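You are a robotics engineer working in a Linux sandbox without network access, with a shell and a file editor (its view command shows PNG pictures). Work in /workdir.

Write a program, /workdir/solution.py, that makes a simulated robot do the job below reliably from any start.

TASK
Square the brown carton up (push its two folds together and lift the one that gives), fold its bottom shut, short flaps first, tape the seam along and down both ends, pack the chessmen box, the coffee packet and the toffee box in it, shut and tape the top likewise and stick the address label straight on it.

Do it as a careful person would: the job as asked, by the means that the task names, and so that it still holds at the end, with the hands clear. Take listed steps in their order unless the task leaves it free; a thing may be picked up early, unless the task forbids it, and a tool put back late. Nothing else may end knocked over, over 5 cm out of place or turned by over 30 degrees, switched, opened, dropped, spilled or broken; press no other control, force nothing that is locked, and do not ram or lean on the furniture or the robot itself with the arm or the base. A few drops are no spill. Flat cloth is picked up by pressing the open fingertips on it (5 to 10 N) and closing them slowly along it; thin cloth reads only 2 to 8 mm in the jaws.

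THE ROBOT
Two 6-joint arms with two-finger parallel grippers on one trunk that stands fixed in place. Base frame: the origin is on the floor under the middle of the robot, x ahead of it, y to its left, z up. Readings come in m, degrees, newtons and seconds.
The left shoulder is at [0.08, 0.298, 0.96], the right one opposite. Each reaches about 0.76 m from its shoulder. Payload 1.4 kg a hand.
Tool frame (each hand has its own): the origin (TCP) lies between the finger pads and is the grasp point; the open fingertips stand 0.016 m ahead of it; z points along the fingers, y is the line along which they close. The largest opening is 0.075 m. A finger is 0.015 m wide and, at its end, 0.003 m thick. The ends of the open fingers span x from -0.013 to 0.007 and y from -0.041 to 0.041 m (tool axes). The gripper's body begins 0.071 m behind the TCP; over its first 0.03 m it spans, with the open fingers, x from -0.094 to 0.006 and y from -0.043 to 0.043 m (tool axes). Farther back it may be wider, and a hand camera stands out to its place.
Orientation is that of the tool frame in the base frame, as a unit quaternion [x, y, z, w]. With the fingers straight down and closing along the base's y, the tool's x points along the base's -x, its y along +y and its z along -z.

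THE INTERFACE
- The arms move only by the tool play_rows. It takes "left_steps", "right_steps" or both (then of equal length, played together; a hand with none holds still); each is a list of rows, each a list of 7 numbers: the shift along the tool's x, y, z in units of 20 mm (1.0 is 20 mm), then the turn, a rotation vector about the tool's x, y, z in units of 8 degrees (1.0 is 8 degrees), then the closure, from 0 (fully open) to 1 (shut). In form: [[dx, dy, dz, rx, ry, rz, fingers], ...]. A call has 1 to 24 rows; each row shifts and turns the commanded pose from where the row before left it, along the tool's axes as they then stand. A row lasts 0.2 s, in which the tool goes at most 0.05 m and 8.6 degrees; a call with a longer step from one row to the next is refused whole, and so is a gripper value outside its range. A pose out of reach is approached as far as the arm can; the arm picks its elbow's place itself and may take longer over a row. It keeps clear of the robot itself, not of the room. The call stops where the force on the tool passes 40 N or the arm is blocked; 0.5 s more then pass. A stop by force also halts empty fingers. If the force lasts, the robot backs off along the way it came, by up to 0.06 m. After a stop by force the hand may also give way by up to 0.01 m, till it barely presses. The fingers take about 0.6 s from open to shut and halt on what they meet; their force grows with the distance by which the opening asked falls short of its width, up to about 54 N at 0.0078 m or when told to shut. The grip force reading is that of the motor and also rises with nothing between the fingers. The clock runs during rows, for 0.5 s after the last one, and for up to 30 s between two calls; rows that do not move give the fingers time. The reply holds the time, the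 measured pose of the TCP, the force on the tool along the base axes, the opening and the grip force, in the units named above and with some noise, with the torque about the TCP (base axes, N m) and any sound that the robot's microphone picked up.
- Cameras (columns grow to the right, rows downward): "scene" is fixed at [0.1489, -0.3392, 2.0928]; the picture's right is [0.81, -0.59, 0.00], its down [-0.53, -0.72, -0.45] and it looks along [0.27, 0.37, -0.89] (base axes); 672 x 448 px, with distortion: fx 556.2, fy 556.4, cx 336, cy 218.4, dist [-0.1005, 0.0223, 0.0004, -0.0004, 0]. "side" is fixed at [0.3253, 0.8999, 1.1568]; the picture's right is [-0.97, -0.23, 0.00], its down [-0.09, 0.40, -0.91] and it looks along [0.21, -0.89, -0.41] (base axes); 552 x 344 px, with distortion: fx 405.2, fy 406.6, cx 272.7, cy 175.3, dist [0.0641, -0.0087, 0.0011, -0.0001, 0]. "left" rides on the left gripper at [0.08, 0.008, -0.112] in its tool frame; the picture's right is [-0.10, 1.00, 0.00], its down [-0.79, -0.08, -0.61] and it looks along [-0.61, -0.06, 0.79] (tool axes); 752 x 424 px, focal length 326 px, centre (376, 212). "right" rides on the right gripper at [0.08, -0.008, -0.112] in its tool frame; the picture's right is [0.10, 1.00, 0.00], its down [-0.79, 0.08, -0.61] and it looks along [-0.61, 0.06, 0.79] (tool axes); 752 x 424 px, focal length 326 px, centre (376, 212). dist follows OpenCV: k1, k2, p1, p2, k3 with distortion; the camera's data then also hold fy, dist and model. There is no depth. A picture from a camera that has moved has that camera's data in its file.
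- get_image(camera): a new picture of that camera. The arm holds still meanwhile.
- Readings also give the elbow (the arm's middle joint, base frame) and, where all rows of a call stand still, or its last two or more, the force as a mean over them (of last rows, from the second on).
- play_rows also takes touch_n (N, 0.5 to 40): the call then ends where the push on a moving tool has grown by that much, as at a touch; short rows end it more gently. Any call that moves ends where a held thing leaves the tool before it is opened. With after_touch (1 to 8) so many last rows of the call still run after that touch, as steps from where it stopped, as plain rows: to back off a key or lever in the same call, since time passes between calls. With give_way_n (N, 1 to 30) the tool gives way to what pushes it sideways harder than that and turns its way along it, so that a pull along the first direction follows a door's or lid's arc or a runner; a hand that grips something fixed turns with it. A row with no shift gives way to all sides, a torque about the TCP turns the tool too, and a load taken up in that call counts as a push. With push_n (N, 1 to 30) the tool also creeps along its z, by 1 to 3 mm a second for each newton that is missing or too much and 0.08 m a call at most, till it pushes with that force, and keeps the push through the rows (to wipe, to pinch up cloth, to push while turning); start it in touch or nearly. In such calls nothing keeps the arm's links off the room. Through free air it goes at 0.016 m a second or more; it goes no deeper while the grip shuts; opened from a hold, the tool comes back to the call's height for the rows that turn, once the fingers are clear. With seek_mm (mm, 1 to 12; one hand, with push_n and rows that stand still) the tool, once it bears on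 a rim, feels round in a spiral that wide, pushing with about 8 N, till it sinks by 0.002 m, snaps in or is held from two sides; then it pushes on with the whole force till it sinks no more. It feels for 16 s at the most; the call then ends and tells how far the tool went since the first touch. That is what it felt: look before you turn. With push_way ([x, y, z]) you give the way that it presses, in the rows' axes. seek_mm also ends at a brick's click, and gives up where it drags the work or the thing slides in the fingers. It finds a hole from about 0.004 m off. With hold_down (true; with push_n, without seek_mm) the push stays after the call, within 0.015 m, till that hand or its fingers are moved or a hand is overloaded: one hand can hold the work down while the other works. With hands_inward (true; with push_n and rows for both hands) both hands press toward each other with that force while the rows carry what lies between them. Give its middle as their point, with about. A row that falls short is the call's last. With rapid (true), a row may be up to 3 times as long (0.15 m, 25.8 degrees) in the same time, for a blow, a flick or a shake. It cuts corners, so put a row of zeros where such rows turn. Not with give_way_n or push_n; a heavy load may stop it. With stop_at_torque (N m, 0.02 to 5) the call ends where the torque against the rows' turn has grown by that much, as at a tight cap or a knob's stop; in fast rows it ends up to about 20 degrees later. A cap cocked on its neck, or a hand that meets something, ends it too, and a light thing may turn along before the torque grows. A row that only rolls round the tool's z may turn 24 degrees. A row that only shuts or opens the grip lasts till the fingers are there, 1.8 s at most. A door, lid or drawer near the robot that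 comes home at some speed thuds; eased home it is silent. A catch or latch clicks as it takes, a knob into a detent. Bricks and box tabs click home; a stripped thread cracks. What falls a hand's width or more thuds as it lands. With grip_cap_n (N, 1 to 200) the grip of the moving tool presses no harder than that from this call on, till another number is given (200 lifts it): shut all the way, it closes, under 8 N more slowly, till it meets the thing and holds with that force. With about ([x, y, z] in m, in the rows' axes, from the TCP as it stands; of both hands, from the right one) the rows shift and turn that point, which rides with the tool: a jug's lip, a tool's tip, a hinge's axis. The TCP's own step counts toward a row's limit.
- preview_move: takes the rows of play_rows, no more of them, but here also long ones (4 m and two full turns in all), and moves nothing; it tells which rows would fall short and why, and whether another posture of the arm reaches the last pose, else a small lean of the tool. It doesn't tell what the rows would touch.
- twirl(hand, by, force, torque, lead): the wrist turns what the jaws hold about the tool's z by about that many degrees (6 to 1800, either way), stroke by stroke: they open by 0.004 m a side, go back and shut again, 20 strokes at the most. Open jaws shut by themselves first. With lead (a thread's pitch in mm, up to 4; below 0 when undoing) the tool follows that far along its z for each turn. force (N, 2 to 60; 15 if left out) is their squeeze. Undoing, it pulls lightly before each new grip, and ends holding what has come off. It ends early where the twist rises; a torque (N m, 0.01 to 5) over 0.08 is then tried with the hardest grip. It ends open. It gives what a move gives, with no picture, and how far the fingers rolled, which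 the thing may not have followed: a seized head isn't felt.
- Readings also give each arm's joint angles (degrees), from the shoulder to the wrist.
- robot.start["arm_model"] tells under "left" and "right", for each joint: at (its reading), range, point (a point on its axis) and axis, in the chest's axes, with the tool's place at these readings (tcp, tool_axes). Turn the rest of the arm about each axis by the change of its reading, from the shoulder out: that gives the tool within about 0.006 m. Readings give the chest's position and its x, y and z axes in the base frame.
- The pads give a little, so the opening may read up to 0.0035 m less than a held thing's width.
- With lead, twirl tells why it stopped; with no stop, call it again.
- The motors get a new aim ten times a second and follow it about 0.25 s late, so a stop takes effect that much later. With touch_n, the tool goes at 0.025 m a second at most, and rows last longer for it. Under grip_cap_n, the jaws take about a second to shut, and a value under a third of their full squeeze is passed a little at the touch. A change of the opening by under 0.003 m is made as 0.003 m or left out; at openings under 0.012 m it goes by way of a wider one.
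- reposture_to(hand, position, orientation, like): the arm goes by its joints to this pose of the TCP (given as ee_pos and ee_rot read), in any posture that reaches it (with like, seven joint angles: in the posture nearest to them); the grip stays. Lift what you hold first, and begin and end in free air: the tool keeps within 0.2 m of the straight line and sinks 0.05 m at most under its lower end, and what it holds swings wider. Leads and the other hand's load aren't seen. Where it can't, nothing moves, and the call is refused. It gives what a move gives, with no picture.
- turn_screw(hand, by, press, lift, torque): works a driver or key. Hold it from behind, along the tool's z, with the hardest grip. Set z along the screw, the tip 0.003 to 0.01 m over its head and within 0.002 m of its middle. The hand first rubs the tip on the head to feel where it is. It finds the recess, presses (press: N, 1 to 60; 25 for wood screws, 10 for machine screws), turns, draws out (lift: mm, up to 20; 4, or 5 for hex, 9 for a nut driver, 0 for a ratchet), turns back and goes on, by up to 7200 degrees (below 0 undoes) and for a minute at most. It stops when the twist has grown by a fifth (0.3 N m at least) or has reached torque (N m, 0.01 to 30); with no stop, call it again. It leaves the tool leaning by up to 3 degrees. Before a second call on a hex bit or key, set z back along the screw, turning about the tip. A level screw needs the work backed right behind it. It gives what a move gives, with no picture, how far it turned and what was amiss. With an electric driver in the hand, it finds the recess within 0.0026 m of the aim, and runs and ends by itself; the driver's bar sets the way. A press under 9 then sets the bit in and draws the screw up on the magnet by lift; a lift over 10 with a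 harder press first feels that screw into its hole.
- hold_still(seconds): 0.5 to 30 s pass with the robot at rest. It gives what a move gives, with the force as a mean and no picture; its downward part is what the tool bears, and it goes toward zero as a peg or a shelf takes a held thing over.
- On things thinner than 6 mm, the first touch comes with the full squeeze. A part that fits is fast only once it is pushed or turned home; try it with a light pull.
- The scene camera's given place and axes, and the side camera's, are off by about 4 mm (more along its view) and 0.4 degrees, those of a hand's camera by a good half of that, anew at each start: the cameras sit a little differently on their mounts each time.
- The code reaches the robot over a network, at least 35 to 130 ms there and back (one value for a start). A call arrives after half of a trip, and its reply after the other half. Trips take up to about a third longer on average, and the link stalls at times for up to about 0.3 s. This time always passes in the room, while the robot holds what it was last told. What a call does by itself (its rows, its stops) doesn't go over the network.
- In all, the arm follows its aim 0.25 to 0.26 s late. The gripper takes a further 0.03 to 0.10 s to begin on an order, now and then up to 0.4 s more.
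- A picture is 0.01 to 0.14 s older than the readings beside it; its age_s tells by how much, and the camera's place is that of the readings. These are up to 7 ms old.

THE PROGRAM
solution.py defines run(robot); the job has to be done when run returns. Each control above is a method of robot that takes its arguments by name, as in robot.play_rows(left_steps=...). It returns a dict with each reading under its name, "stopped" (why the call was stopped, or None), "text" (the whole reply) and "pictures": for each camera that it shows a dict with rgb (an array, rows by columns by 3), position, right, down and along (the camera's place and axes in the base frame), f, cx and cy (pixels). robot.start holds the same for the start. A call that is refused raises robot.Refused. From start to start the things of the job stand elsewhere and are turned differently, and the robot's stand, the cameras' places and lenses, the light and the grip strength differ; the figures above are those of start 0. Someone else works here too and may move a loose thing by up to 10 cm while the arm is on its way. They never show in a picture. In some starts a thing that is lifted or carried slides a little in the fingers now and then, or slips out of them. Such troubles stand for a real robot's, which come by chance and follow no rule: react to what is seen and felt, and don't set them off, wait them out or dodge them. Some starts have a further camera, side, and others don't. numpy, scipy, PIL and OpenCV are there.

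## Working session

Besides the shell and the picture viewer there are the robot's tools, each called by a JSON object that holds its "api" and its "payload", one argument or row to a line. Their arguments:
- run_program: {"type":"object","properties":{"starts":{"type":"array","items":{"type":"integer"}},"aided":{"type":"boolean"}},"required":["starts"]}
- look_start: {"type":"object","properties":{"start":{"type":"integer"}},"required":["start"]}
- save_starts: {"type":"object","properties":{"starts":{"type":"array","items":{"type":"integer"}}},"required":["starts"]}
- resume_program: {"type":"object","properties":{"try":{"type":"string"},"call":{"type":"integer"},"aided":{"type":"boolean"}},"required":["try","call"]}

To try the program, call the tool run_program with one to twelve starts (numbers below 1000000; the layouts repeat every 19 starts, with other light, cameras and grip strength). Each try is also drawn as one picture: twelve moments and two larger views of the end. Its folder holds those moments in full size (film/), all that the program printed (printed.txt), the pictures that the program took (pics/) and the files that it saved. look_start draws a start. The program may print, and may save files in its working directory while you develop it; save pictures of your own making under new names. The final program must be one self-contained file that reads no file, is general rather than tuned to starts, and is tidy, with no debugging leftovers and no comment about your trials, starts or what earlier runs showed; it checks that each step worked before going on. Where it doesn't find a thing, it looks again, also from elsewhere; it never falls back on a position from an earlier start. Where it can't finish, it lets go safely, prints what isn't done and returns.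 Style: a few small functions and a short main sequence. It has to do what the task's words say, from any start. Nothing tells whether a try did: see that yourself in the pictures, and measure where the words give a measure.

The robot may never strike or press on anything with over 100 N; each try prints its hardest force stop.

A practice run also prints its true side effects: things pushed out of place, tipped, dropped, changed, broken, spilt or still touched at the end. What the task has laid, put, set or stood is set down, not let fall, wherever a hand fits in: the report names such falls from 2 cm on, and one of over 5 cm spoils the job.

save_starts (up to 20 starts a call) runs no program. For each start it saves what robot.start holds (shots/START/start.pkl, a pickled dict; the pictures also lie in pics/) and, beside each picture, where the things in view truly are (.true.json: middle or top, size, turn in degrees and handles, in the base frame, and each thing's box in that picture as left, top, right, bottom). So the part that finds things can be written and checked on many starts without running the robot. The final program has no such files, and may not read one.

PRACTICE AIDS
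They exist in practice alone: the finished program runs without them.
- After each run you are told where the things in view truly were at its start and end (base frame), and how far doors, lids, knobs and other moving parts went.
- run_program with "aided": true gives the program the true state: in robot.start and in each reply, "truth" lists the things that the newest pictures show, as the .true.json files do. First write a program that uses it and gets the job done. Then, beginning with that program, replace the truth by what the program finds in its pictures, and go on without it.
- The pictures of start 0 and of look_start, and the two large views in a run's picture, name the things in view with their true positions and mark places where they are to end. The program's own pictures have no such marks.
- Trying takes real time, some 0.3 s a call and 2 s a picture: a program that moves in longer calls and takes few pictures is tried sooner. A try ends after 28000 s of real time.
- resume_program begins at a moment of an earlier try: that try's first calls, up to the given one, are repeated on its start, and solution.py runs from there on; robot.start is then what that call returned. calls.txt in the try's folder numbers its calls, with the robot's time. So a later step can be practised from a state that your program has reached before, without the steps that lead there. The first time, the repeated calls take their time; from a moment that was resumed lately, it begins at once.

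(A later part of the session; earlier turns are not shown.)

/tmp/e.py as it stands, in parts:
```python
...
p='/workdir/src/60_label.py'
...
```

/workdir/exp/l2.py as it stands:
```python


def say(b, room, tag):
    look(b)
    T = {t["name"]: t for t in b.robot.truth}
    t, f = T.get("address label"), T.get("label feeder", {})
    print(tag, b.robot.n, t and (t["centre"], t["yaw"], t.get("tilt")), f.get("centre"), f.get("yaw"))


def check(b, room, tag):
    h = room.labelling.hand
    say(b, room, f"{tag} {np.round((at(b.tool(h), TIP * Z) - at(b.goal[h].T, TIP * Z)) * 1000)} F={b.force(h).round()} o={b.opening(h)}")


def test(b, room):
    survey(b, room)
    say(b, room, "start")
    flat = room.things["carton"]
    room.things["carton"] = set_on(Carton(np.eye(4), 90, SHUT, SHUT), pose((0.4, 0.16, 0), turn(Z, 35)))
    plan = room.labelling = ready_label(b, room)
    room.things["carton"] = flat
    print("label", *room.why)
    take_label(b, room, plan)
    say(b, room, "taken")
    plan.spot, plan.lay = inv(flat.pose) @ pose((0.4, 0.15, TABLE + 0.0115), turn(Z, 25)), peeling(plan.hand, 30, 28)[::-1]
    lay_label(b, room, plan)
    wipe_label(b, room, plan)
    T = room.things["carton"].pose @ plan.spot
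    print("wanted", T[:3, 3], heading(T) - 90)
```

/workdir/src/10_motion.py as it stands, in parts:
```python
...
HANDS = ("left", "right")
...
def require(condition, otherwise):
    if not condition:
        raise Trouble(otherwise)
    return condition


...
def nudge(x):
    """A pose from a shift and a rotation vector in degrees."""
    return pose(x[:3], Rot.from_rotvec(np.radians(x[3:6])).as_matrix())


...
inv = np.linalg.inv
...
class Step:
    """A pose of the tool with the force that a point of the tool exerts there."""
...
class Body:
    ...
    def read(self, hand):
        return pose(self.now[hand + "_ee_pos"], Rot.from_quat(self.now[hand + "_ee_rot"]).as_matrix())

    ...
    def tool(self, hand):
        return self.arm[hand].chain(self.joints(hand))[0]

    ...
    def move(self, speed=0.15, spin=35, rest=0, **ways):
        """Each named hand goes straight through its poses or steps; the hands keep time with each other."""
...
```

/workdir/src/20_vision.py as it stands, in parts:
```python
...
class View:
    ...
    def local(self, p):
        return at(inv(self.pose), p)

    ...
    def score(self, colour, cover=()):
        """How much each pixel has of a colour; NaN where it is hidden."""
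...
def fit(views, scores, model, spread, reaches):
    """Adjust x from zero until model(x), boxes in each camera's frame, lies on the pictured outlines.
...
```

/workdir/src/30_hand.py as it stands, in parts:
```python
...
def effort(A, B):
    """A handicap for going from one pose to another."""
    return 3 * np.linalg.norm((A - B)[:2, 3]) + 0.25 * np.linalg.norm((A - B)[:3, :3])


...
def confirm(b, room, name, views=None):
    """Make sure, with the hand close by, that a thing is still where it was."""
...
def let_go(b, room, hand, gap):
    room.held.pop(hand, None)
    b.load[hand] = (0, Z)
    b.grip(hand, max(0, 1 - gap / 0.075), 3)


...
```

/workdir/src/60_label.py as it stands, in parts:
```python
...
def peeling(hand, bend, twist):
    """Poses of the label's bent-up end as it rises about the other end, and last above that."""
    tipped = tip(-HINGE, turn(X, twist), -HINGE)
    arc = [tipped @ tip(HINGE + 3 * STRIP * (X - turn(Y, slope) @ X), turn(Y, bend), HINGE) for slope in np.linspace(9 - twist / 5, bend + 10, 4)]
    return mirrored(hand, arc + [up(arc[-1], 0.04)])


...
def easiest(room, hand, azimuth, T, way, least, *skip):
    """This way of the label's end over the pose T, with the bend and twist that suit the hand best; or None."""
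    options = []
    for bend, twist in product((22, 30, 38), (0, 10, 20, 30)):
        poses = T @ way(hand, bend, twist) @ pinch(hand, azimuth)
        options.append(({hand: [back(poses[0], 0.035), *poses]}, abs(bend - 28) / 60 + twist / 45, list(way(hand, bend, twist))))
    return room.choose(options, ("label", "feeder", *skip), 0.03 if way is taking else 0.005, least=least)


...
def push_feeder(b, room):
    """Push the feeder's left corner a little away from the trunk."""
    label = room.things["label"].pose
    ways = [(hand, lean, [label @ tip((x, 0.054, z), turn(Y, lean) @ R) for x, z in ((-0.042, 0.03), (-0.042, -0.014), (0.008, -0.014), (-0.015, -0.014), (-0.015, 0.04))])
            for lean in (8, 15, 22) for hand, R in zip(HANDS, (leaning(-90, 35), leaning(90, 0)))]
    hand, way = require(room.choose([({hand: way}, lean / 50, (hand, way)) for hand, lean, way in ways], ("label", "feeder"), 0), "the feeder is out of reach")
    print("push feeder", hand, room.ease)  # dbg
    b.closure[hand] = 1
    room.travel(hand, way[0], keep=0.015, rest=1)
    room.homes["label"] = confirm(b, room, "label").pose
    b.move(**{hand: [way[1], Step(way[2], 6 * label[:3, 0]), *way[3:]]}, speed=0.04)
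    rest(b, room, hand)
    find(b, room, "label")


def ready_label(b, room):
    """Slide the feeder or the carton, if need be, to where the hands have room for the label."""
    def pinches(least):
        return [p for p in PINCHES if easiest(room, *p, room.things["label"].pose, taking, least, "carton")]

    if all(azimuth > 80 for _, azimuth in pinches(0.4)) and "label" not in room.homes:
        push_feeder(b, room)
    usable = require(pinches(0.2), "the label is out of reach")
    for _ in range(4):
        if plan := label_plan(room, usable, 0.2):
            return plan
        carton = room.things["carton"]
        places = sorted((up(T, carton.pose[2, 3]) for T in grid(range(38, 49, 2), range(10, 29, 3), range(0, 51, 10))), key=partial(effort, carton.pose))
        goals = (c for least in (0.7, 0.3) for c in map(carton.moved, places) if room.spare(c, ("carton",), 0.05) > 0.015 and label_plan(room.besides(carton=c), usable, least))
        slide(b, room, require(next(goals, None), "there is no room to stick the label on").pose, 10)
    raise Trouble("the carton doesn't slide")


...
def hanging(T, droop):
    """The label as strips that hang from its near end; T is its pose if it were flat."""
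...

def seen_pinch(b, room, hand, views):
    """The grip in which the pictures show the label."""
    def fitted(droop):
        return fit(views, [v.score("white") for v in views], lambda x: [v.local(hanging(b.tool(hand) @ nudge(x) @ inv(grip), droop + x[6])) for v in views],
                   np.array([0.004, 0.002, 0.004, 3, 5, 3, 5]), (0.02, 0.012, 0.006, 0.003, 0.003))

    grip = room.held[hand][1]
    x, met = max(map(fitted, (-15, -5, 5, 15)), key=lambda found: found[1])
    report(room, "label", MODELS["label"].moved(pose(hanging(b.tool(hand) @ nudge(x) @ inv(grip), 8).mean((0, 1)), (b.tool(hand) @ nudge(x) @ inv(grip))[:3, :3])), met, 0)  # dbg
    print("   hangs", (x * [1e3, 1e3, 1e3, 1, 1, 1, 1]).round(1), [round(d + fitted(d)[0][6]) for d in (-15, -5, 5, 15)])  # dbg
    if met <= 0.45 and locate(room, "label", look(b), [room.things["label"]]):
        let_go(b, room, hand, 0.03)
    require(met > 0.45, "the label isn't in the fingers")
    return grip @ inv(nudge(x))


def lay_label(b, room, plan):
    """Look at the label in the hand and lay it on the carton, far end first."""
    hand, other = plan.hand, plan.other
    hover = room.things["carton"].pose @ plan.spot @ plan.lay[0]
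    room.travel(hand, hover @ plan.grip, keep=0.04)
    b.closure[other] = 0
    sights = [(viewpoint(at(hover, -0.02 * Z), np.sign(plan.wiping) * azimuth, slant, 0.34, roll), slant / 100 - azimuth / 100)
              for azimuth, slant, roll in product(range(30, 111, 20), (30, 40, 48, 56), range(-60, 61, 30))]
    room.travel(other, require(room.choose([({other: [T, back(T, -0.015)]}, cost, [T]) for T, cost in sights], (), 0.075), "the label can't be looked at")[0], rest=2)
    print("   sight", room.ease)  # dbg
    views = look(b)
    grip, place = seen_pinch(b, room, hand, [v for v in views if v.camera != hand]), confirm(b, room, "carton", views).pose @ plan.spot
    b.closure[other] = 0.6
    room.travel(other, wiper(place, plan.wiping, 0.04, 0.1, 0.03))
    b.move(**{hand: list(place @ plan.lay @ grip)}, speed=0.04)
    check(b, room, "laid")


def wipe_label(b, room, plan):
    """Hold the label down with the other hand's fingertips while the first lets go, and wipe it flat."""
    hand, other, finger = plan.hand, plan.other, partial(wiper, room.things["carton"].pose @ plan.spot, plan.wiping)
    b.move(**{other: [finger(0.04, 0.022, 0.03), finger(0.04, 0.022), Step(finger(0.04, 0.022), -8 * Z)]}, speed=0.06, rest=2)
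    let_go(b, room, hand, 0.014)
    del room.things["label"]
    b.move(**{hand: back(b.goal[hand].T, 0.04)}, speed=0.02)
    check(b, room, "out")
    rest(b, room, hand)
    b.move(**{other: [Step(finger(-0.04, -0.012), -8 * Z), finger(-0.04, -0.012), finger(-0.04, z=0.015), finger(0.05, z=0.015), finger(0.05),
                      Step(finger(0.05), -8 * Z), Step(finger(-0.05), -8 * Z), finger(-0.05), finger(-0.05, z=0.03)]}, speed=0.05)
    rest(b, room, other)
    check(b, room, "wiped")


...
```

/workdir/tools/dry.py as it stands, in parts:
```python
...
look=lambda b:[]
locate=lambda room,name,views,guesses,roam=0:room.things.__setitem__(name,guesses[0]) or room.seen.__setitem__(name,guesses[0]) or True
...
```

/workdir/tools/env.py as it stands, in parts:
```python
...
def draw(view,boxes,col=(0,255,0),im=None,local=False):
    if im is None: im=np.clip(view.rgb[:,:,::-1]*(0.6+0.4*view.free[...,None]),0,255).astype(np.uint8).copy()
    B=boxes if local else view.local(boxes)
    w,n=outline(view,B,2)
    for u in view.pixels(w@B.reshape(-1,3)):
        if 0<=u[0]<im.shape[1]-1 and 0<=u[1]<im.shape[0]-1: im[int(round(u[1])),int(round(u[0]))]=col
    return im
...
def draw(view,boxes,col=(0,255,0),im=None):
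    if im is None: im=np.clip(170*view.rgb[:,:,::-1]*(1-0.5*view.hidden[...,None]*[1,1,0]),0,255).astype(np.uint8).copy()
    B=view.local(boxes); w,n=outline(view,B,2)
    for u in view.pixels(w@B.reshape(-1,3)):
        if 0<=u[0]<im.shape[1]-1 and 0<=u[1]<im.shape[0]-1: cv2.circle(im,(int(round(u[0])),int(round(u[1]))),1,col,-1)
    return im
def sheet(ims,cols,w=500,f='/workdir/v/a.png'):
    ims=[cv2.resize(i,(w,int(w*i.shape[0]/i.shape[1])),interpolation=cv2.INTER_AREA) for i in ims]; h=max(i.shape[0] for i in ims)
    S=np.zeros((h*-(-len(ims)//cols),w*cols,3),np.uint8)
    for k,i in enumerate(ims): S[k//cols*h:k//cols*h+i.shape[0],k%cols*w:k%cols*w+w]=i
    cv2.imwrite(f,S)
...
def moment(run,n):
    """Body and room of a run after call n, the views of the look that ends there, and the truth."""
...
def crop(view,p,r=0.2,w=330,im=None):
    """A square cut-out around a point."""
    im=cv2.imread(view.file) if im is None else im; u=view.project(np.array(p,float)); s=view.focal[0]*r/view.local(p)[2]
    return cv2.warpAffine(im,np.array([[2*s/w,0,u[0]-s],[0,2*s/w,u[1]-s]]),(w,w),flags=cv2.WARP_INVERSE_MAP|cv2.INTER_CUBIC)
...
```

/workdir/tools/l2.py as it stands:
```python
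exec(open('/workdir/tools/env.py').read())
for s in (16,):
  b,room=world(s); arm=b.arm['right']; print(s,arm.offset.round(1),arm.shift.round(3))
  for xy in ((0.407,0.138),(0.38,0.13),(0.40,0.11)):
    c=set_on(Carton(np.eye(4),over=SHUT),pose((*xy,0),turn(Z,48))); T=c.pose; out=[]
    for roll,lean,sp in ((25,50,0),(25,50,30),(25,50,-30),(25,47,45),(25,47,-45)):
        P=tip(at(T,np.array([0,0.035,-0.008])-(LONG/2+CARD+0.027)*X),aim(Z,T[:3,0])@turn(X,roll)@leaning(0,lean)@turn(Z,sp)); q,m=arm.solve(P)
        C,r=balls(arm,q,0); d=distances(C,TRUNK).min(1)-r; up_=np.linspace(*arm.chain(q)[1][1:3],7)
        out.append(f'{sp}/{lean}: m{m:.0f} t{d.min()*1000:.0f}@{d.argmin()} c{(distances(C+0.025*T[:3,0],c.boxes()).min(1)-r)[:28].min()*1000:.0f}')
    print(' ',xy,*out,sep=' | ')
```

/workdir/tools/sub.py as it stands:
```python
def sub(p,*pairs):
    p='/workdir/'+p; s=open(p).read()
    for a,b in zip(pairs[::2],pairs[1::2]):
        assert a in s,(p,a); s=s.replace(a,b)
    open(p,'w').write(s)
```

{"api": "run_program", "payload": {
  "starts": [57,62,64,71],
  "aided": true
}}

```text
start 57: the program ran to its end; ended at 264 s after 133 calls; force stops 0; side effects: none; picture: runs/083_start57/film.png
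truly, at the start (base frame, m): brown carton middle [0.493, 0.303, 0.742], turned -106.0 degrees; chessmen box middle [0.646, -0.042, 0.761], turned -18.0 degrees; brown carton inside top [0.451, 0.316, 0.818], turned -106.0 degrees; coffee packet middle [0.642, -0.204, 0.76], turned 158.0 degrees; toffee box middle [0.681, 0.185, 0.757], turned -172.0 degrees; address label middle [0.438, -0.089, 0.815], turned -84.0 degrees; brown carton back bottom flap middle [0.366, 0.184, 0.751], turned to 0.0 degrees (shut 90.0, open 0.0); brown carton back wall middle [0.452, 0.159, 0.751], turned to 178.0 degrees (shut 90.0, open 0.0); brown carton right wall middle [0.442, 0.125, 0.744], turned to 2.0 degrees (shut 90.0, open 0.0); brown carton front bottom flap middle [0.408, 0.328, 0.742], turned to 0.0 degrees (shut 90.0, open 0.0); brown carton left bottom flap middle [0.421, 0.361, 0.748], turned to 0.0 degrees (shut 90.0, open 0.0); brown carton back top flap middle [0.537, 0.135, 0.751], turned to 0.0 degrees (shut 90.0, open 0.0); brown carton left wall middle [0.503, 0.337, 0.748], turned to 2.0 degrees (shut 90.0, open 0.0); label feeder middle [0.464, -0.086, 0.777], turned -84.0 degrees; brown carton front top flap middle [0.579, 0.279, 0.742], turned to 0.0 degrees (shut 90.0, open 0.0); brown carton left top flap middle [0.585, 0.313, 0.748], turned to 0.0 degrees (shut 90.0, open 0.0)
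truly, at the end (base frame, m): brown carton middle [0.493, 0.303, 0.742], turned -106.0 degrees; chessmen box middle [0.646, -0.042, 0.761], turned -18.0 degrees; brown carton inside top [0.45, 0.316, 0.818], turned -106.0 degrees; coffee packet middle [0.642, -0.204, 0.76], turned 158.0 degrees; toffee box middle [0.681, 0.185, 0.757], turned -172.0 degrees; address label middle [0.399, 0.146, 0.753], turned -70.0 degrees; brown carton left bottom flap middle [0.421, 0.36, 0.748], turned to 0.0 degrees (shut 90.0, open 0.0); brown carton front bottom flap middle [0.408, 0.328, 0.742], turned to 0.3 degrees (shut 90.0, open 0.0); brown carton back bottom flap middle [0.366, 0.184, 0.751], turned to 0.0 degrees (shut 90.0, open 0.0); brown carton left wall middle [0.503, 0.337, 0.748], turned to 2.0 degrees (shut 90.0, open 0.0); brown carton right bottom flap middle [0.36, 0.149, 0.745], turned to 0.4 degrees (shut 90.0, open 0.0); label feeder middle [0.464, -0.086, 0.777], turned -84.0 degrees; brown carton back wall middle [0.452, 0.159, 0.751], turned to 178.0 degrees (shut 90.0, open 0.0); brown carton right wall middle [0.442, 0.125, 0.744], turned to 2.0 degrees (shut 90.0, open 0.0); brown carton left top flap middle [0.585, 0.313, 0.748], turned to 0.0 degrees (shut 90.0, open 0.0); red tape gun middle [0.499, 0.548, 0.769], turned 10.0 degrees
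truly, parts that move: brown carton back bottom flap turns from 90 (shut) to 0 (open) degrees: 0 at the start, 0 to 0 on the way, 0 at the end; brown carton back wall turns from 90 (shut) to 0 (open) degrees: 178 at the start, 178 to 178 on the way, 178 at the end; brown carton right wall turns from 90 (shut) to 0 (open) degrees: 2 at the start, 2 to 2 on the way, 2 at the end; brown carton front bottom flap turns from 90 (shut) to 0 (open) degrees: 0 at the start, 0 to 0.3 on the way, 0.3 at the end; brown carton left bottom flap turns from 90 (shut) to 0 (open) degrees: 0 at the start, 0 to 0 on the way, 0 at the end; brown carton back top flap turns from 90 (shut) to 0 (open) degrees: 0 at the start, 0 to 0 on the way, 0 at the end; brown carton left wall turns from 90 (shut) to 0 (open) degrees: 2 at the start, 2 to 2 on the way, 2 at the end; brown carton front top flap turns from 90 (shut) to 0 (open) degrees: 0 at the start, 0 to 0 on the way, -0 at the end

start 62: the program ran to its end; ended at 281 s after 134 calls; force stops 0; side effects: none; picture: runs/083_start62/film.png
truly, at the start (base frame, m): brown carton middle [0.331, 0.289, 0.742], turned -113.0 degrees; chessmen box middle [0.564, -0.133, 0.761], turned 157.0 degrees; brown carton inside top [0.29, 0.306, 0.818], turned -113.0 degrees; coffee packet middle [0.321, -0.343, 0.76], turned -177.0 degrees; toffee box middle [0.531, -0.004, 0.757], turned -156.0 degrees; address label middle [0.313, -0.091, 0.815], turned -98.0 degrees; brown carton back wall middle [0.272, 0.151, 0.751], turned to 178.0 degrees (shut 90.0, open 0.0); brown carton left wall middle [0.344, 0.321, 0.748], turned to 2.0 degrees (shut 90.0, open 0.0); brown carton front top flap middle [0.413, 0.254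, 0.742], turned to 0.0 degrees (shut 90.0, open 0.0); brown carton back top flap middle [0.354, 0.116, 0.751], turned to 0.0 degrees (shut 90.0, open 0.0); brown carton left top flap middle [0.423, 0.288, 0.748], turned to 0.0 degrees (shut 90.0, open 0.0); brown carton front bottom flap middle [0.249, 0.323, 0.742], turned to 0.0 degrees (shut 90.0, open 0.0); brown carton back bottom flap middle [0.191, 0.185, 0.751], turned to 0.0 degrees (shut 90.0, open 0.0); brown carton left bottom flap middle [0.266, 0.354, 0.748], turned to 0.0 degrees (shut 90.0, open 0.0); leaflet middle [0.65, 0.276, 0.873], turned -89.0 degrees; red tape gun middle [0.366, 0.519, 0.769], turned 5.0 degrees
truly, at the end (base frame, m): brown carton middle [0.303, 0.302, 0.742], turned -135.0 degrees; chessmen box middle [0.564, -0.133, 0.761], turned 157.0 degrees; brown carton inside top [0.271, 0.334, 0.819], turned -135.0 degrees; coffee packet middle [0.321, -0.343, 0.76], turned -177.0 degrees; toffee box middle [0.531, -0.004, 0.757], turned -156.0 degrees; address label middle [0.312, 0.126, 0.766], turned -81.0 degrees; brown carton left wall middle [0.328, 0.327, 0.748], turned to 2.0 degrees (shut 90.0, open 0.0); brown carton left bottom flap middle [0.268, 0.387, 0.748], turned to 0.0 degrees (shut 90.0, open 0.0); brown carton front bottom flap middle [0.24, 0.365, 0.742], turned to 0.1 degrees (shut 90.0, open 0.0); brown carton left top flap middle [0.387, 0.266, 0.748], turned to 0.0 degrees (shut 90.0, open 0.0); brown carton front top flap middle [0.365, 0.239, 0.742], turned to 0.0 degrees (shut 90.0, open 0.0); label feeder middle [0.342, -0.102, 0.777], turned -100.0 degrees; red tape gun middle [0.366, 0.519, 0.769], turned 5.0 degrees; brown carton back wall middle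 [0.196, 0.196, 0.751], turned to 178.0 degrees (shut 90.0, open 0.0); brown carton back bottom flap middle [0.134, 0.259, 0.751], turned to 0.0 degrees (shut 90.0, open 0.0); brown carton back top flap middle [0.259, 0.133, 0.751], turned to 0.5 degrees (shut 90.0, open 0.0)
truly, parts that move: brown carton back wall turns from 90 (shut) to 0 (open) degrees: 178 at the start, 178 to 178 on the way, 178 at the end; brown carton left wall turns from 90 (shut) to 0 (open) degrees: 2 at the start, 2 to 2 on the way, 2 at the end; brown carton front top flap turns from 90 (shut) to 0 (open) degrees: 0 at the start, 0 to 0 on the way, 0 at the end; brown carton back top flap turns from 90 (shut) to 0 (open) degrees: 0 at the start, 0 to 0.9 on the way, 0.5 at the end; brown carton left top flap turns from 90 (shut) to 0 (open) degrees: 0 at the start, 0 to 0 on the way, 0 at the end; brown carton front bottom flap turns from 90 (shut) to 0 (open) degrees: 0 at the start, 0 to 0.1 on the way, 0.1 at the end; brown carton back bottom flap turns from 90 (shut) to 0 (open) degrees: 0 at the start, 0 to 0 on the way, 0 at the end; brown carton left bottom flap turns from 90 (shut) to 0 (open) degrees: 0 at the start, 0 to 0 on the way, 0 at the end

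start 64: the program ran to its end; ended at 292 s after 146 calls; force stops 0; side effects: none; picture: runs/083_start64/film.png
truly, at the start (base frame, m): brown carton middle [0.311, 0.161, 0.742], turned -43.0 degrees; chessmen box middle [0.506, -0.302, 0.761], turned -9.0 degrees; brown carton inside top [0.28, 0.129, 0.818], turned -43.0 degrees; coffee packet middle [0.605, -0.117, 0.76], turned -26.0 degrees; toffee box middle [0.466, -0.136, 0.757], turned -14.0 degrees; address label middle [0.257, -0.204, 0.815], turned -85.0 degrees; label feeder middle [0.283, -0.202, 0.777], turned -85.0 degrees; brown carton left bottom flap middle [0.227, 0.123, 0.748], turned to 0.0 degrees (shut 90.0, open 0.0); brown carton front bottom flap middle [0.25, 0.096, 0.742], turned to 0.0 degrees (shut 90.0, open 0.0); brown carton right bottom flap middle [0.387, -0.028, 0.744], turned to -0.0 degrees (shut 90.0, open 0.0); brown carton back bottom flap middle [0.359, -0.006, 0.751], turned to 0.0 degrees (shut 90.0, open 0.0); brown carton left wall middle [0.285, 0.185, 0.748], turned to 2.0 degrees (shut 90.0, open 0.0); brown carton back wall middle [0.42, 0.058, 0.751], turned to 178.0 degrees (shut 90.0, open 0.0); brown carton left top flap middle [0.343, 0.247, 0.748], turned to 0.0 degrees (shut 90.0, open 0.0); brown carton front top flap middle [0.372, 0.226, 0.742], turned to 0.0 degrees (shut 90.0, open 0.0); brown carton back top flap middle [0.481, 0.123, 0.751], turned to 0.0 degrees (shut 90.0, open 0.0)
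truly, at the end (base frame, m): brown carton middle [0.243, 0.118, 0.742], turned -34.0 degrees; chessmen box middle [0.506, -0.302, 0.761], turned -9.0 degrees; brown carton inside top [0.218, 0.081, 0.818], turned -34.0 degrees; coffee packet middle [0.605, -0.117, 0.76], turned -26.0 degrees; toffee box middle [0.466, -0.136, 0.757], turned -14.0 degrees; address label middle [0.332, 0.117, 0.753], turned -52.0 degrees; label feeder middle [0.289, -0.203, 0.777], turned -86.0 degrees; brown carton left top flap middle [0.262, 0.208, 0.748], turned to 0.0 degrees (shut 90.0, open 0.0); brown carton front top flap middle [0.293, 0.191, 0.742], turned to 0.2 degrees (shut 90.0, open 0.0); red tape gun middle [0.4, 0.515, 0.769], turned 28.0 degrees; brown carton left wall middle [0.214, 0.138, 0.748], turned to 2.0 degrees (shut 90.0, open 0.0); brown carton back bottom flap middle [0.317, -0.04, 0.751], turned to 0.0 degrees (shut 90.0, open 0.0); brown carton back top flap middle [0.417, 0.107, 0.751], turned to 0.3 degrees (shut 90.0, open 0.0); brown carton back wall middle [0.367, 0.033, 0.751], turned to 178.0 degrees (shut 90.0, open 0.0); brown carton left bottom flap middle [0.166, 0.068, 0.748], turned to 0.0 degrees (shut 90.0, open 0.0); brown carton front bottom flap middle [0.193, 0.044, 0.742], turned to 0.0 degrees (shut 90.0, open 0.0)
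truly, parts that move: brown carton left bottom flap turns from 90 (shut) to 0 (open) degrees: 0 at the start, 0 to 0 on the way, 0 at the end; brown carton front bottom flap turns from 90 (shut) to 0 (open) degrees: 0 at the start, 0 to 0 on the way, 0 at the end; brown carton right bottom flap turns from 90 (shut) to 0 (open) degrees: -0 at the start, -0 to -0 on the way, -0 at the end; brown carton back bottom flap turns from 90 (shut) to 0 (open) degrees: 0 at the start, 0 to 0 on the way, 0 at the end; brown carton left wall turns from 90 (shut) to 0 (open) degrees: 2 at the start, 2 to 2 on the way, 2 at the end; brown carton back wall turns from 90 (shut) to 0 (open) degrees: 178 at the start, 178 to 178 on the way, 178 at the end; brown carton left top flap turns from 90 (shut) to 0 (open) degrees: 0 at the start, 0 to 0 on the way, 0 at the end; brown carton front top flap turns from 90 (shut) to 0 (open) degrees: 0 at the start, 0 to 0.2 on the way, 0.2 at the end

start 71: the program ran to its end; ended at 263 s after 140 calls; force stops 0; side effects: none; picture: runs/083_start71/film.png
truly, at the start (base frame, m): brown carton middle [0.356, 0.195, 0.742], turned -103.0 degrees; chessmen box middle [0.469, -0.153, 0.761], turned 91.0 degrees; brown carton inside top [0.313, 0.205, 0.818], turned -103.0 degrees; coffee packet middle [0.48, -0.323, 0.76], turned 38.0 degrees; toffee box middle [0.509, 0.021, 0.757], turned -3.0 degrees; address label middle [0.23, -0.177, 0.815], turned -94.0 degrees; brown carton left wall middle [0.364, 0.229, 0.748], turned to 2.0 degrees (shut 90.0, open 0.0); brown carton left bottom flap middle [0.282, 0.249, 0.748], turned to 0.0 degrees (shut 90.0, open 0.0); brown carton front bottom flap middle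 [0.27, 0.215, 0.742], turned to 0.0 degrees (shut 90.0, open 0.0); brown carton left top flap middle [0.447, 0.21, 0.748], turned to 0.0 degrees (shut 90.0, open 0.0); brown carton front top flap middle [0.443, 0.175, 0.742], turned to 0.0 degrees (shut 90.0, open 0.0); brown carton back wall middle [0.322, 0.049, 0.751], turned to 178.0 degrees (shut 90.0, open 0.0); brown carton back bottom flap middle [0.236, 0.07, 0.751], turned to 0.0 degrees (shut 90.0, open 0.0); brown carton back top flap middle [0.408, 0.029, 0.751], turned to 0.0 degrees (shut 90.0, open 0.0); brown carton right wall middle [0.314, 0.015, 0.744], turned to 2.0 degrees (shut 90.0, open 0.0); brown carton right bottom flap middle [0.231, 0.034, 0.744], turned to -0.0 degrees (shut 90.0, open 0.0)
truly, at the end (base frame, m): brown carton middle [0.222, 0.156, 0.742], turned -94.0 degrees; chessmen box middle [0.469, -0.153, 0.761], turned 91.0 degrees; brown carton inside top [0.177, 0.159, 0.818], turned -94.0 degrees; coffee packet middle [0.48, -0.323, 0.76], turned 38.0 degrees; toffee box middle [0.509, 0.021, 0.757], turned -3.0 degrees; address label middle [0.27, 0.118, 0.754], turned -47.0 degrees; red tape gun middle [0.357, 0.451, 0.769], turned 10.0 degrees; label feeder middle [0.261, -0.178, 0.777], turned -97.0 degrees; brown carton left top flap middle [0.309, 0.186, 0.748], turned to 0.2 degrees (shut 90.0, open 0.0); brown carton left wall middle [0.224, 0.191, 0.748], turned to 2.0 degrees (shut 90.0, open 0.0); brown carton front top flap middle [0.311, 0.15, 0.742], turned to 0.1 degrees (shut 90.0, open 0.0); brown carton left bottom flap middle [0.139, 0.196, 0.748], turned to 0.0 degrees (shut 90.0, open 0.0); brown carton back top flap middle [0.301, 0.001, 0.751],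 turned to 0.4 degrees (shut 90.0, open 0.0); brown carton front bottom flap middle [0.133, 0.161, 0.742], turned to 0.0 degrees (shut 90.0, open 0.0); brown carton back wall middle [0.213, 0.006, 0.751], turned to 178.0 degrees (shut 90.0, open 0.0); brown carton back bottom flap middle [0.124, 0.012, 0.751], turned to 0.3 degrees (shut 90.0, open 0.0)
truly, parts that move: brown carton left wall turns from 90 (shut) to 0 (open) degrees: 2 at the start, 2 to 2 on the way, 2 at the end; brown carton left bottom flap turns from 90 (shut) to 0 (open) degrees: 0 at the start, 0 to 0 on the way, 0 at the end; brown carton front bottom flap turns from 90 (shut) to 0 (open) degrees: 0 at the start, 0 to 0 on the way, 0 at the end; brown carton left top flap turns from 90 (shut) to 0 (open) degrees: 0 at the start, 0 to 0.4 on the way, 0.2 at the end; brown carton front top flap turns from 90 (shut) to 0 (open) degrees: 0 at the start, 0 to 0.1 on the way, 0.1 at the end; brown carton back wall turns from 90 (shut) to 0 (open) degrees: 178 at the start, 178 to 178 on the way, 178 at the end; brown carton back bottom flap turns from 90 (shut) to 0 (open) degrees: 0 at the start, 0 to 0.3 on the way, 0.3 at the end; brown carton back top flap turns from 90 (shut) to 0 (open) degrees: 0 at the start, 0 to 0.4 on the way, 0.4 at the end
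```

```bash
cd /workdir; for d in runs/083*; do echo "## $d"; sed -n '/^start/,$p' $d/printed.txt | grep -v "sight\|see .* carton" | sed 's/  */ /g; s/\. / /g; s/\.\]/]/g' | cut -c1-130 | head -16; done
```

```text
## runs/083_start57
start 83 ([0.438, -0.089, 0.815], -84.0, 0) [0.464, -0.086, 0.777] -84.0
label right 50 [30 -0] [ 30 -10] -90.0
under [-0 -1 -1] F=[ 1 -1 -2] o=0.0325 94 ([0.438, -0.089, 0.815], -84.0, 0) [0.464, -0.086, 0.777] -84.0
pinched [ 2 -1 2] F=[ 2 0 -2] o=0.0002 99 ([0.44, -0.088, 0.825], -84.0, 0) [0.464, -0.086, 0.777] -84.0
taken 104 ([0.445, -0.089, 0.886], -78.0, 44) [0.464, -0.086, 0.777] -84.0
 see #110 label met=0.95/0 [0.397 0.174 0.84 ] yaw=7 err=[-1 1 3] -21.5 tilt 53
 hangs [ 4.3 0.2 -0 4 -2.1 0.1 10 ] [-14, 5, 8, 10]
laid [ 0 -1 1] F=[0 0 1] o=0.0002 116 ([0.402, 0.156, 0.778], -70.0, 23) [0.464, -0.086, 0.777] -84.0
out [ 1 -0 -1] F=[ 1 1 -2] o=0.0141 123 ([0.399, 0.146, 0.751], -70.0, 2) None None
wiped [ 1 -0 1] F=[-1 1 -1] o=0.0747 133 ([0.399, 0.146, 0.753], -70.0, 0) [0.464, -0.086, 0.777] -84.0
wanted [0.4003 0.1496 0.7515] -64.991897590144
 
## runs/083_start62
start 83 ([0.313, -0.091, 0.815], -98.0, 0) [0.339, -0.094, 0.777] -98.0
label left 50 [30 20] [30 30] 60.0
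under [-1 0 1] F=[ 0 -0 -2] o=0.0324 95 ([0.313, -0.091, 0.815], -98.0, 0) [0.339, -0.094, 0.777] -98.0
pinched [-1 -8 16] F=[-1 3 6] o=0.0003 100 ([0.32, -0.096, 0.828], -92.0, 4) [0.339, -0.095, 0.777] -97.0
taken 105 ([0.324, -0.106, 0.9], -98.0, 46) [0.339, -0.095, 0.777] -97.0
 see #111 label met=0.76/0 [0.424 0.139 0.84 ] yaw=38 err=[4 3 3] 14.5 tilt 49
 hangs [-2.7 -0.6 1.5 0.4 1.2 2.5 -4.8] [-15, 5, 8, 10]
laid [-0 -1 1] F=[-0 -1 4] o=0.0003 117 ([0.402, 0.14, 0.772], -65.0, 32) [0.339, -0.095, 0.777] -97.0
out [-1 -2 1] F=[-0 -2 3] o=0.0141 124 ([0.402, 0.136, 0.77], -70.0, 43) [0.339, -0.095, 0.777] -97.0
wiped [2 1 1] F=[1 1 0] o=0.075 134 ([0.312, 0.126, 0.766], -81.0, 43) [0.342, -0.102, 0.777] -100.0
wanted [0.4006 0.1489 0.7512] -64.93519728670758
 
## runs/083_start64
start 83 ([0.257, -0.204, 0.815], -85.0, 0) [0.283, -0.202, 0.777] -85.0
push feeder left (1.0, 0.16)
label left 80 [22 30] [30 30] 60.0
under [2 1 2] F=[-1 2 1] o=0.032 107 ([0.264, -0.2, 0.815], -89.0, 0) [0.29, -0.2, 0.777] -89.0
pinched [ 2 -5 15] F=[-1 5 6] o=0.0002 112 ([0.266, -0.205, 0.827], -86.0, 0) [0.289, -0.203, 0.777] -86.0
taken 117 ([0.268, -0.225, 0.892], -99.0, 50) [0.289, -0.203, 0.777] -86.0
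 see #123 label met=0.82/0 [0.421 0.129 0.843] yaw=35 err=[1 1 1] 20.5 tilt 53
 hangs [ 2.5 0.4 -0.6 -3.1 5.5 -0 2.5] [-16, -4, 7, 10]
laid [ 4 -1 3] F=[ 0 -1 2] o=0.0002 129 ([0.41, 0.143, 0.78], -60.0, 26) [0.289, -0.203, 0.777] -86.0
out [ 5 -0 4] F=[ 1 -2 -3] o=0.014 136 ([0.399, 0.146, 0.762], -61.0, 15) [0.289, -0.203, 0.777] -86.0
wiped [ 2 -4 3] F=[0 1 0] o=0.0749 146 ([0.332, 0.117, 0.753], -52.0, 0) [0.289, -0.203, 0.777] -86.0
wanted [0.4 0.1494 0.7517] -64.94455392009468
 
## runs/083_start71
start 77 ([0.23, -0.177, 0.815], -94.0, 0) [0.256, -0.178, 0.777] -94.0
push feeder left (1.0, 0.16)
label left 90 [30 30] [30 20] 60.0
under [2 1 1] F=[-0 -0 -2] o=0.0325 101 ([0.235, -0.173, 0.816], -98.0, 0) [0.261, -0.177, 0.777] -98.0
pinched [ 3 -3 12] F=[2 3 5] o=0.0001 106 ([0.237, -0.176, 0.829], -95.0, 0) [0.261, -0.178, 0.777] -97.0
taken 111 ([0.234, -0.202, 0.906], -113.0, 54) [0.261, -0.178, 0.777] -97.0
 see #117 label met=1.01/0 [0.418 0.125 0.843] yaw=28 err=[ 3 -3 2] 17.3 tilt 53
 hangs [ 2.2 -0.7 -2.3 -4.4 10.9 2.9 -5.5] [-13, -3, 7, 10]
laid [1 0 1] F=[-1 -1 3] o=0.0001 123 ([0.407, 0.148, 0.779], -58.0, 23) None None
out [ 2 -0 1] F=[ 1 -1 -3] o=0.0141 130 ([0.398, 0.149, 0.76], -56.0, 13) None None
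wiped [0 0 2] F=[0 0 0] o=0.0745 140 ([0.27, 0.118, 0.754], -47.0, 5) [0.261, -0.178, 0.777] -97.0
wanted [0.3998 0.1498 0.7513] -65.23196806734319
 
```

```bash
cd /workdir && sed -n 66,142p src/20_vision.py; cat > /tmp/a.py <<'EOF'
exec(open('/workdir/tools/env.py').read())
ims=[]
for run,n in (('083_start57',110),('083_start62',111),('083_start64',123),('083_start71',117)):
    b,room,V,T=moment(run,n); p=room.labelling; t=T['address label']
    V=[v for v in V if v.camera!=p.hand]
    g=seen_pinch(b,room,p.hand,V)
    for nm,G in (('nominal',p.grip),('fit',g)):
        P=b.tool(p.hand)@inv(G); print(run,nm,'lateral yaw',round(np.degrees(np.arctan2(-P[1,1],-P[0,1])),1),'true',t['yaw'],t['tilt'],[k for k in t])
    for v in V[:3]: ims.append(crop(v,t['centre'],0.08,330,draw(v,hanging(P,10),im=cv2.imread(v.file)) if v.camera in HANDS else None))
sheet(ims,6,250)
EOF
python3 /tmp/a.py | grep lateral
```

```text
    def score(self, colour, cover=()):
        """How much each pixel has of a colour; NaN where it is hidden."""
        r, g, b = np.moveaxis(self.rgb, -1, 0)
        warmth, hue = (r - b) / (np.maximum(r, b) + 0.08), (g - b) / np.maximum(r - b, 0.01)
        ramps = {"brown": [(warmth, 0.1, 0.45), (hue, 0.36, 0.5)], "wood": [(warmth, 0.08, 0.32), (hue, 0.15, 0.3)],
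                 "red": [(warmth, 0.08, 0.35), (hue, 0.35, 0.2)], "warm": [(warmth, 0.1, 0.5)], "blue": [(warmth, -0.04, -0.22)],
                 "tape": [(warmth, 0, 1)], "grey": [(abs(warmth), 0.35, 0.1), (g, 0.35, 0.55)], "white": [(b, 0.45, 1.1)]}[colour]
        return np.where(self.hidden | self.cover(cover), np.nan, np.prod([ramp(*args) for args in ramps], axis=0)).astype(np.float32)


def outline(view, boxes, spacing=4):
    """Points on the silhouette of boxes, as weights on their corners, with their outward normals."""
    corners = boxes.reshape(-1, 3)
    pairs = (EDGES + 8 * np.arange(len(boxes))[:, None, None]).reshape(-1, 2)
    along = np.diff(view.pixels(corners)[pairs], axis=1)[:, 0]
    length = np.linalg.norm(along, axis=1)
    counts = np.minimum(length / spacing, 24).astype(int) * (length > 2 * spacing) * (corners[pairs, 2] > 0.02).all(1)
    edge = np.repeat(np.arange(len(pairs)), counts)
    s = np.concatenate([(np.arange(n) + 0.5) / max(n, 1) for n in counts])
    weights = np.zeros((len(edge), len(corners)))
    weights[np.arange(len(edge))[:, None], pairs[edge]] = np.column_stack([1 - s, s])
    uv = view.pixels(weights @ corners)
    normal = along[edge][:, ::-1] * [1, -1] / length[edge, None]
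    covered = np.zeros((2, len(uv)), bool)
    for box in boxes:
        hull = cv2.convexHull(view.pixels(box).astype(np.float32))[:, 0]
        side = np.roll(hull, -1, 0) - hull
        for gap in (0.05, 3, -0.05, -3):
            d = (uv + gap * normal)[:, None] - hull
            covered[int(gap < 0)] |= (side[:, 0] * d[..., 1] - side[:, 1] * d[..., 0] >= 0).all(1)
    normal[covered[0]] *= -1
    keep = covered[0] != covered[1]
    return weights[keep], normal[keep]


def match(view, score, boxes, reach):
    """Pairs outline points with the nearest clear fall of the score; also tells how many of them are in view."""
    weights, normal = outline(view, boxes)
    p = weights @ boxes.reshape(-1, 3)
    scale = view.focal[0] / p[:, 2]
    reach = np.clip(reach * scale, 2.5, 60)
    steps = np.arange(-4.5 - int(reach.max(initial=3)), 5 + int(reach.max(initial=3)), 0.5)
    line = view.pixels(p)[:, None] + steps[:, None] * normal[:, None]
    values = sample(score, line) if len(p) else line[..., 0]
    near = values[:, 5:-11] + values[:, 7:-9] - values[:, 9:-7] - values[:, 11:-5]
    wide = values[:, 2:-14] - values[:, 14:-2]
    merit = np.nan_to_num((near + wide) * (wide > 0.25))
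    far = np.abs(steps[8:-8]) / reach[:, None]
    merit *= (merit >= maximum_filter1d(merit, 7)) * (far < 1) * (1 - 0.6 * far)
    found = merit.max(1) > 0
    target = line[np.arange(len(p)), merit.argmax(1) + 8]
    return [a[found] for a in (weights, normal, target, reach)], np.isfinite(wide[:, wide.shape[1] // 2]).sum()


def fit(views, scores, model, spread, reaches):
    """Adjust x from zero until model(x), boxes in each camera's frame, lies on the pictured outlines.

    Returns x and the share of the outline that is met."""
    x = np.zeros(len(spread))
    for reach in reaches:
        seen, shown = zip(*(match(view, score, boxes, reach) for view, score, boxes in zip(views, scores, model(x))))

        def misses(x):
            return np.concatenate([((v.pixels(w @ b.reshape(-1, 3)) - t) * n).sum(1) / r for v, b, (w, n, t, r) in zip(views, model(x), seen)])

        r, step = misses(x), 0 * x
        J = np.column_stack([(misses(x + 0.01 * d) - r) / 0.01 for d in np.diag(spread)])
        for scale in (1, 0.5, 0.3, 0.2, 0.2, 0.2):
            w = 3 / (1 + ((r + J @ step) / scale) ** 2) ** 1.5
            H = J.T * w @ J + np.eye(len(x))
            step = -np.linalg.solve(H, J.T @ (w * r) + x / spread)
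        x += step * spread
    return x, len(r) / max(sum(shown), 20)


CELL = 0.005

083_start57 nominal lateral yaw -64.9 true -62.0 53 ['name', 'centre', 'size', 'yaw', 'tilt', 'foot_top_z']
083_start57 fit lateral yaw -65.2 true -62.0 53 ['name', 'centre', 'size', 'yaw', 'tilt', 'foot_top_z']
083_start62 nominal lateral yaw -65.3 true -67.0 49 ['name', 'centre', 'size', 'yaw', 'tilt', 'foot_top_z']
083_start62 fit lateral yaw -67.2 true -67.0 49 ['name', 'centre', 'size', 'yaw', 'tilt', 'foot_top_z']
083_start64 nominal lateral yaw -64.6 true -75.0 53 ['name', 'centre', 'size', 'yaw', 'tilt', 'foot_top_z']
083_start64 fit lateral yaw -71.7 true -75.0 53 ['name', 'centre', 'size', 'yaw', 'tilt', 'foot_top_z']
083_start71 nominal lateral yaw -64.7 true -79.0 53 ['name', 'centre', 'size', 'yaw', 'tilt', 'foot_top_z']
083_start71 fit lateral yaw -77.7 true -79.0 53 ['name', 'centre', 'size', 'yaw', 'tilt', 'foot_top_z']
```

View /workdir/v/a.png

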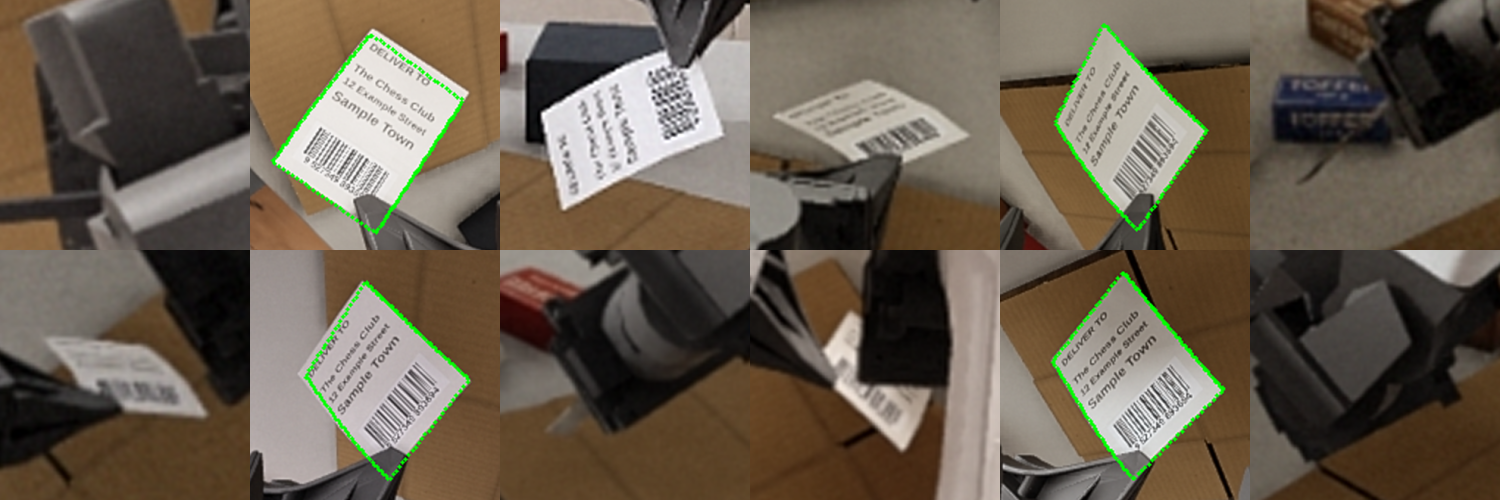

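```bash
cd /workdir && python3 - <<'EOF'
exec(open('/workdir/tools/sub.py').read())
p='/workdir/src/60_label.py'; s=open(p).read()
a,z=s.index('def seen_pinch'),s.index('def lay_label')
s=s[:a]+'''def seen_pinch(b, room, hand, views):
    """The grip in which the pictures show the label."""
    grip = room.held[hand][1]
    x, met = fit(views, [v.score("white") for v in views], lambda x: [v.local(hanging(b.tool(hand) @ nudge(x) @ inv(grip), 9 + x[6])) for v in views],
                 np.array([0.004, 0.002, 0.004, 0.5, 8, 0.5, 6]), (0.03, 0.02, 0.012, 0.006, 0.003, 0.003))
    print("   hangs", round(met, 2), (x * [1e3, 1e3, 1e3, 1, 1, 1, 1]).round(1))  # dbg
    if met <= 0.45 and locate(room, "label", look(b), [room.things["label"]]):
        let_go(b, room, hand, 0.03)
    require(met > 0.45, "the label isn't in the fingers")
    return grip @ inv(nudge(x[:6] * [1, 1, 1, 0, 1, 0]))


'''+s[z:]
open(p,'w').write(s)
sub('src/60_label.py','product((22, 30, 38), (0, 10, 20, 30))','product((22, 30, 38), (0, 10, 20, 30)) if way is taking else product((25, 32, 40, 48), [0])',
'abs(bend - 28) / 60 + twist / 45','abs(bend - (28 if way is taking else 40)) / 60 + twist / 45',
'np.linspace(9 - twist / 5, bend + 10, 4)','np.linspace(14, bend + 12, 4)',
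'(-0.042, -0.014), (0.008, -0.014), (-0.015, -0.014), (-0.015, 0.04))','(-0.042, -0.019), (0.0, -0.019), (-0.025, -0.019), (-0.025, 0.04))',
'''    b.move(**{hand: [way[1], Step(way[2], 6 * label[:3, 0]), *way[3:]]}, speed=0.04)
''','''    b.move(**{hand: [way[1], Step(way[2], 6 * label[:3, 0] - 2 * Z)]}, speed=0.04)
    check(b, room, "pushed")
    b.move(**{hand: way[3:]}, speed=0.06)
''',
'''room.homes["label"] = confirm(b, room, "label").pose''','''confirm(b, room, "label")''',
'''    if all(azimuth > 80 for _, azimuth in pinches(0.4)) and "label" not in room.homes:
        push_feeder(b, room)
''','''    home = room.homes.setdefault("label", room.things["label"].pose)
    for _ in range(3):
        if all(azimuth > 80 for _, azimuth in pinches(0.4)) and effort(home, room.things["label"].pose) < 0.08:
            push_feeder(b, room)
''',
'''    b.move(**{other: [Step(finger(-0.04, -0.012), -8 * Z), finger(-0.04, -0.012), finger(-0.04, z=0.015), finger(0.05, z=0.015), finger(0.05),
                      Step(finger(0.05), -8 * Z), Step(finger(-0.05), -8 * Z), finger(-0.05), finger(-0.05, z=0.03)]}, speed=0.05)
''','''    dabs = [step for x in (0.014, -0.014, -0.043, 0.048) for step in (finger(x, z=0.015), finger(x), Step(finger(x), -8 * Z), finger(x, z=0.012))]
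    b.move(**{other: [finger(0.04, 0.022, 0.012), *dabs[:-1], Step(finger(-0.05), -7 * Z), finger(-0.05), finger(-0.05, z=0.03)]}, speed=0.04)
''')
EOF
(python3 tools/drylabel.py "range(0,13)" > /tmp/a.txt 2>&1 & python3 tools/drylabel.py "range(13,26)" > /tmp/b.txt 2>&1; wait; cat /tmp/a.txt /tmp/b.txt | grep -v "~~\|\^^" | head -40)
```

```text
0 0.44 -0.09 6 1s label right 50 [30. -0.] [40. -0.] -90.0; 
1 0.37 -0.31 8 1s label right 50 [38. -0.] [40. -0.] -90.0; 
2 0.31 -0.16 -2 1s label right 60 [ 38. -30.] [40. -0.] -90.0; 
3 0.36 -0.28 2 1s label right 50 [38. -0.] [40. -0.] -90.0; 
4 0.26 -0.20 0 2s push feeder left (1.0, 0.16); [0.4 0.13] 10;label left 60 [30. 20.] [48. -0.] 90.0; arms=14(ready_label:86/push_feeder:73) 
5 0.31 -0.09 -8 2s [0.42 0.13] 10;label left 50 [30. 20.] [48. -0.] 80.0; 
6 0.35 -0.15 0 1s label right 50 [38. -0.] [40. -0.] -90.0; 
7 0.26 -0.20 5 2s push feeder right (1.0, 0.16); [0.46 0.16] 20;label left 70 [30. 20.] [40. -0.] 50.0; 
8 0.44 -0.13 8 1s label right 50 [30. -0.] [40. -0.] -90.0; 
9 0.30 -0.26 0 2s [0.44 0.13] 20;label left 70 [30. 20.] [40. -0.] 70.0; 
10 0.45 -0.04 3 1s label right 50 [38. -0.] [40. -0.] -90.0; 
11 0.46 -0.15 0 1s label right 50 [30. -0.] [40. -0.] -90.0; sight (0.97, -0.4); 
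12 0.41 -0.15 0 1s label right 50 [30. -0.] [40. -0.] -90.0; 
13 0.26 -0.09 11 1s [0.42 0.13] 10;label right 80 [ 38. -30.] [25. -0.] -90.0; 
14 0.23 -0.18 -4 2s push feeder right (1.0, 0.3); [0.46 0.16] 20;label left 70 [30. 20.] [40. -0.] 50.0; 
15 0.43 -0.26 -5 1s label right 50 [38. -0.] [40. -0.] -90.0; 
16 0.35 -0.26 0 1s label right 50 [38. -0.] [40. -0.] -90.0; sight (0.96, -0.4); 
17 0.37 -0.08 -31 2s [0.4 0.19] 20;label left 50 [38. 30.] [48. -0.] 60.0; 
18 0.39 -0.14 32 1s label right 50 [ 30. -10.] [40. -0.] -90.0; 
19 0.33 -0.08 6 1s label right 50 [ 38. -30.] [40. -0.] -90.0; 
20 0.30 -0.19 20 1s label right 50 [38. -0.] [40. -0.] -90.0; 
21 0.41 -0.16 -25 1s label right 50 [ 38. -30.] [40. -0.] -90.0; sight (0.94, -0.4); 
22 0.32 -0.26 -18 2s [0.42 0.13] 20;label left 50 [38. 10.] [48. -0.] 70.0; 
23 0.39 -0.15 -1 1s label right 50 [38. -0.] [40. -0.] -90.0; sight (0.97, -0.4); 
24 0.31 -0.21 -16 2s [0.4 0.13] 10;label left 50 [30. 20.] [48. -0.] 90.0; 
25 0.28 -0.31 -7 3s [0.48 0.13] 20;label left 80 [30. 20.] [40. -0.] 50.0; 
```

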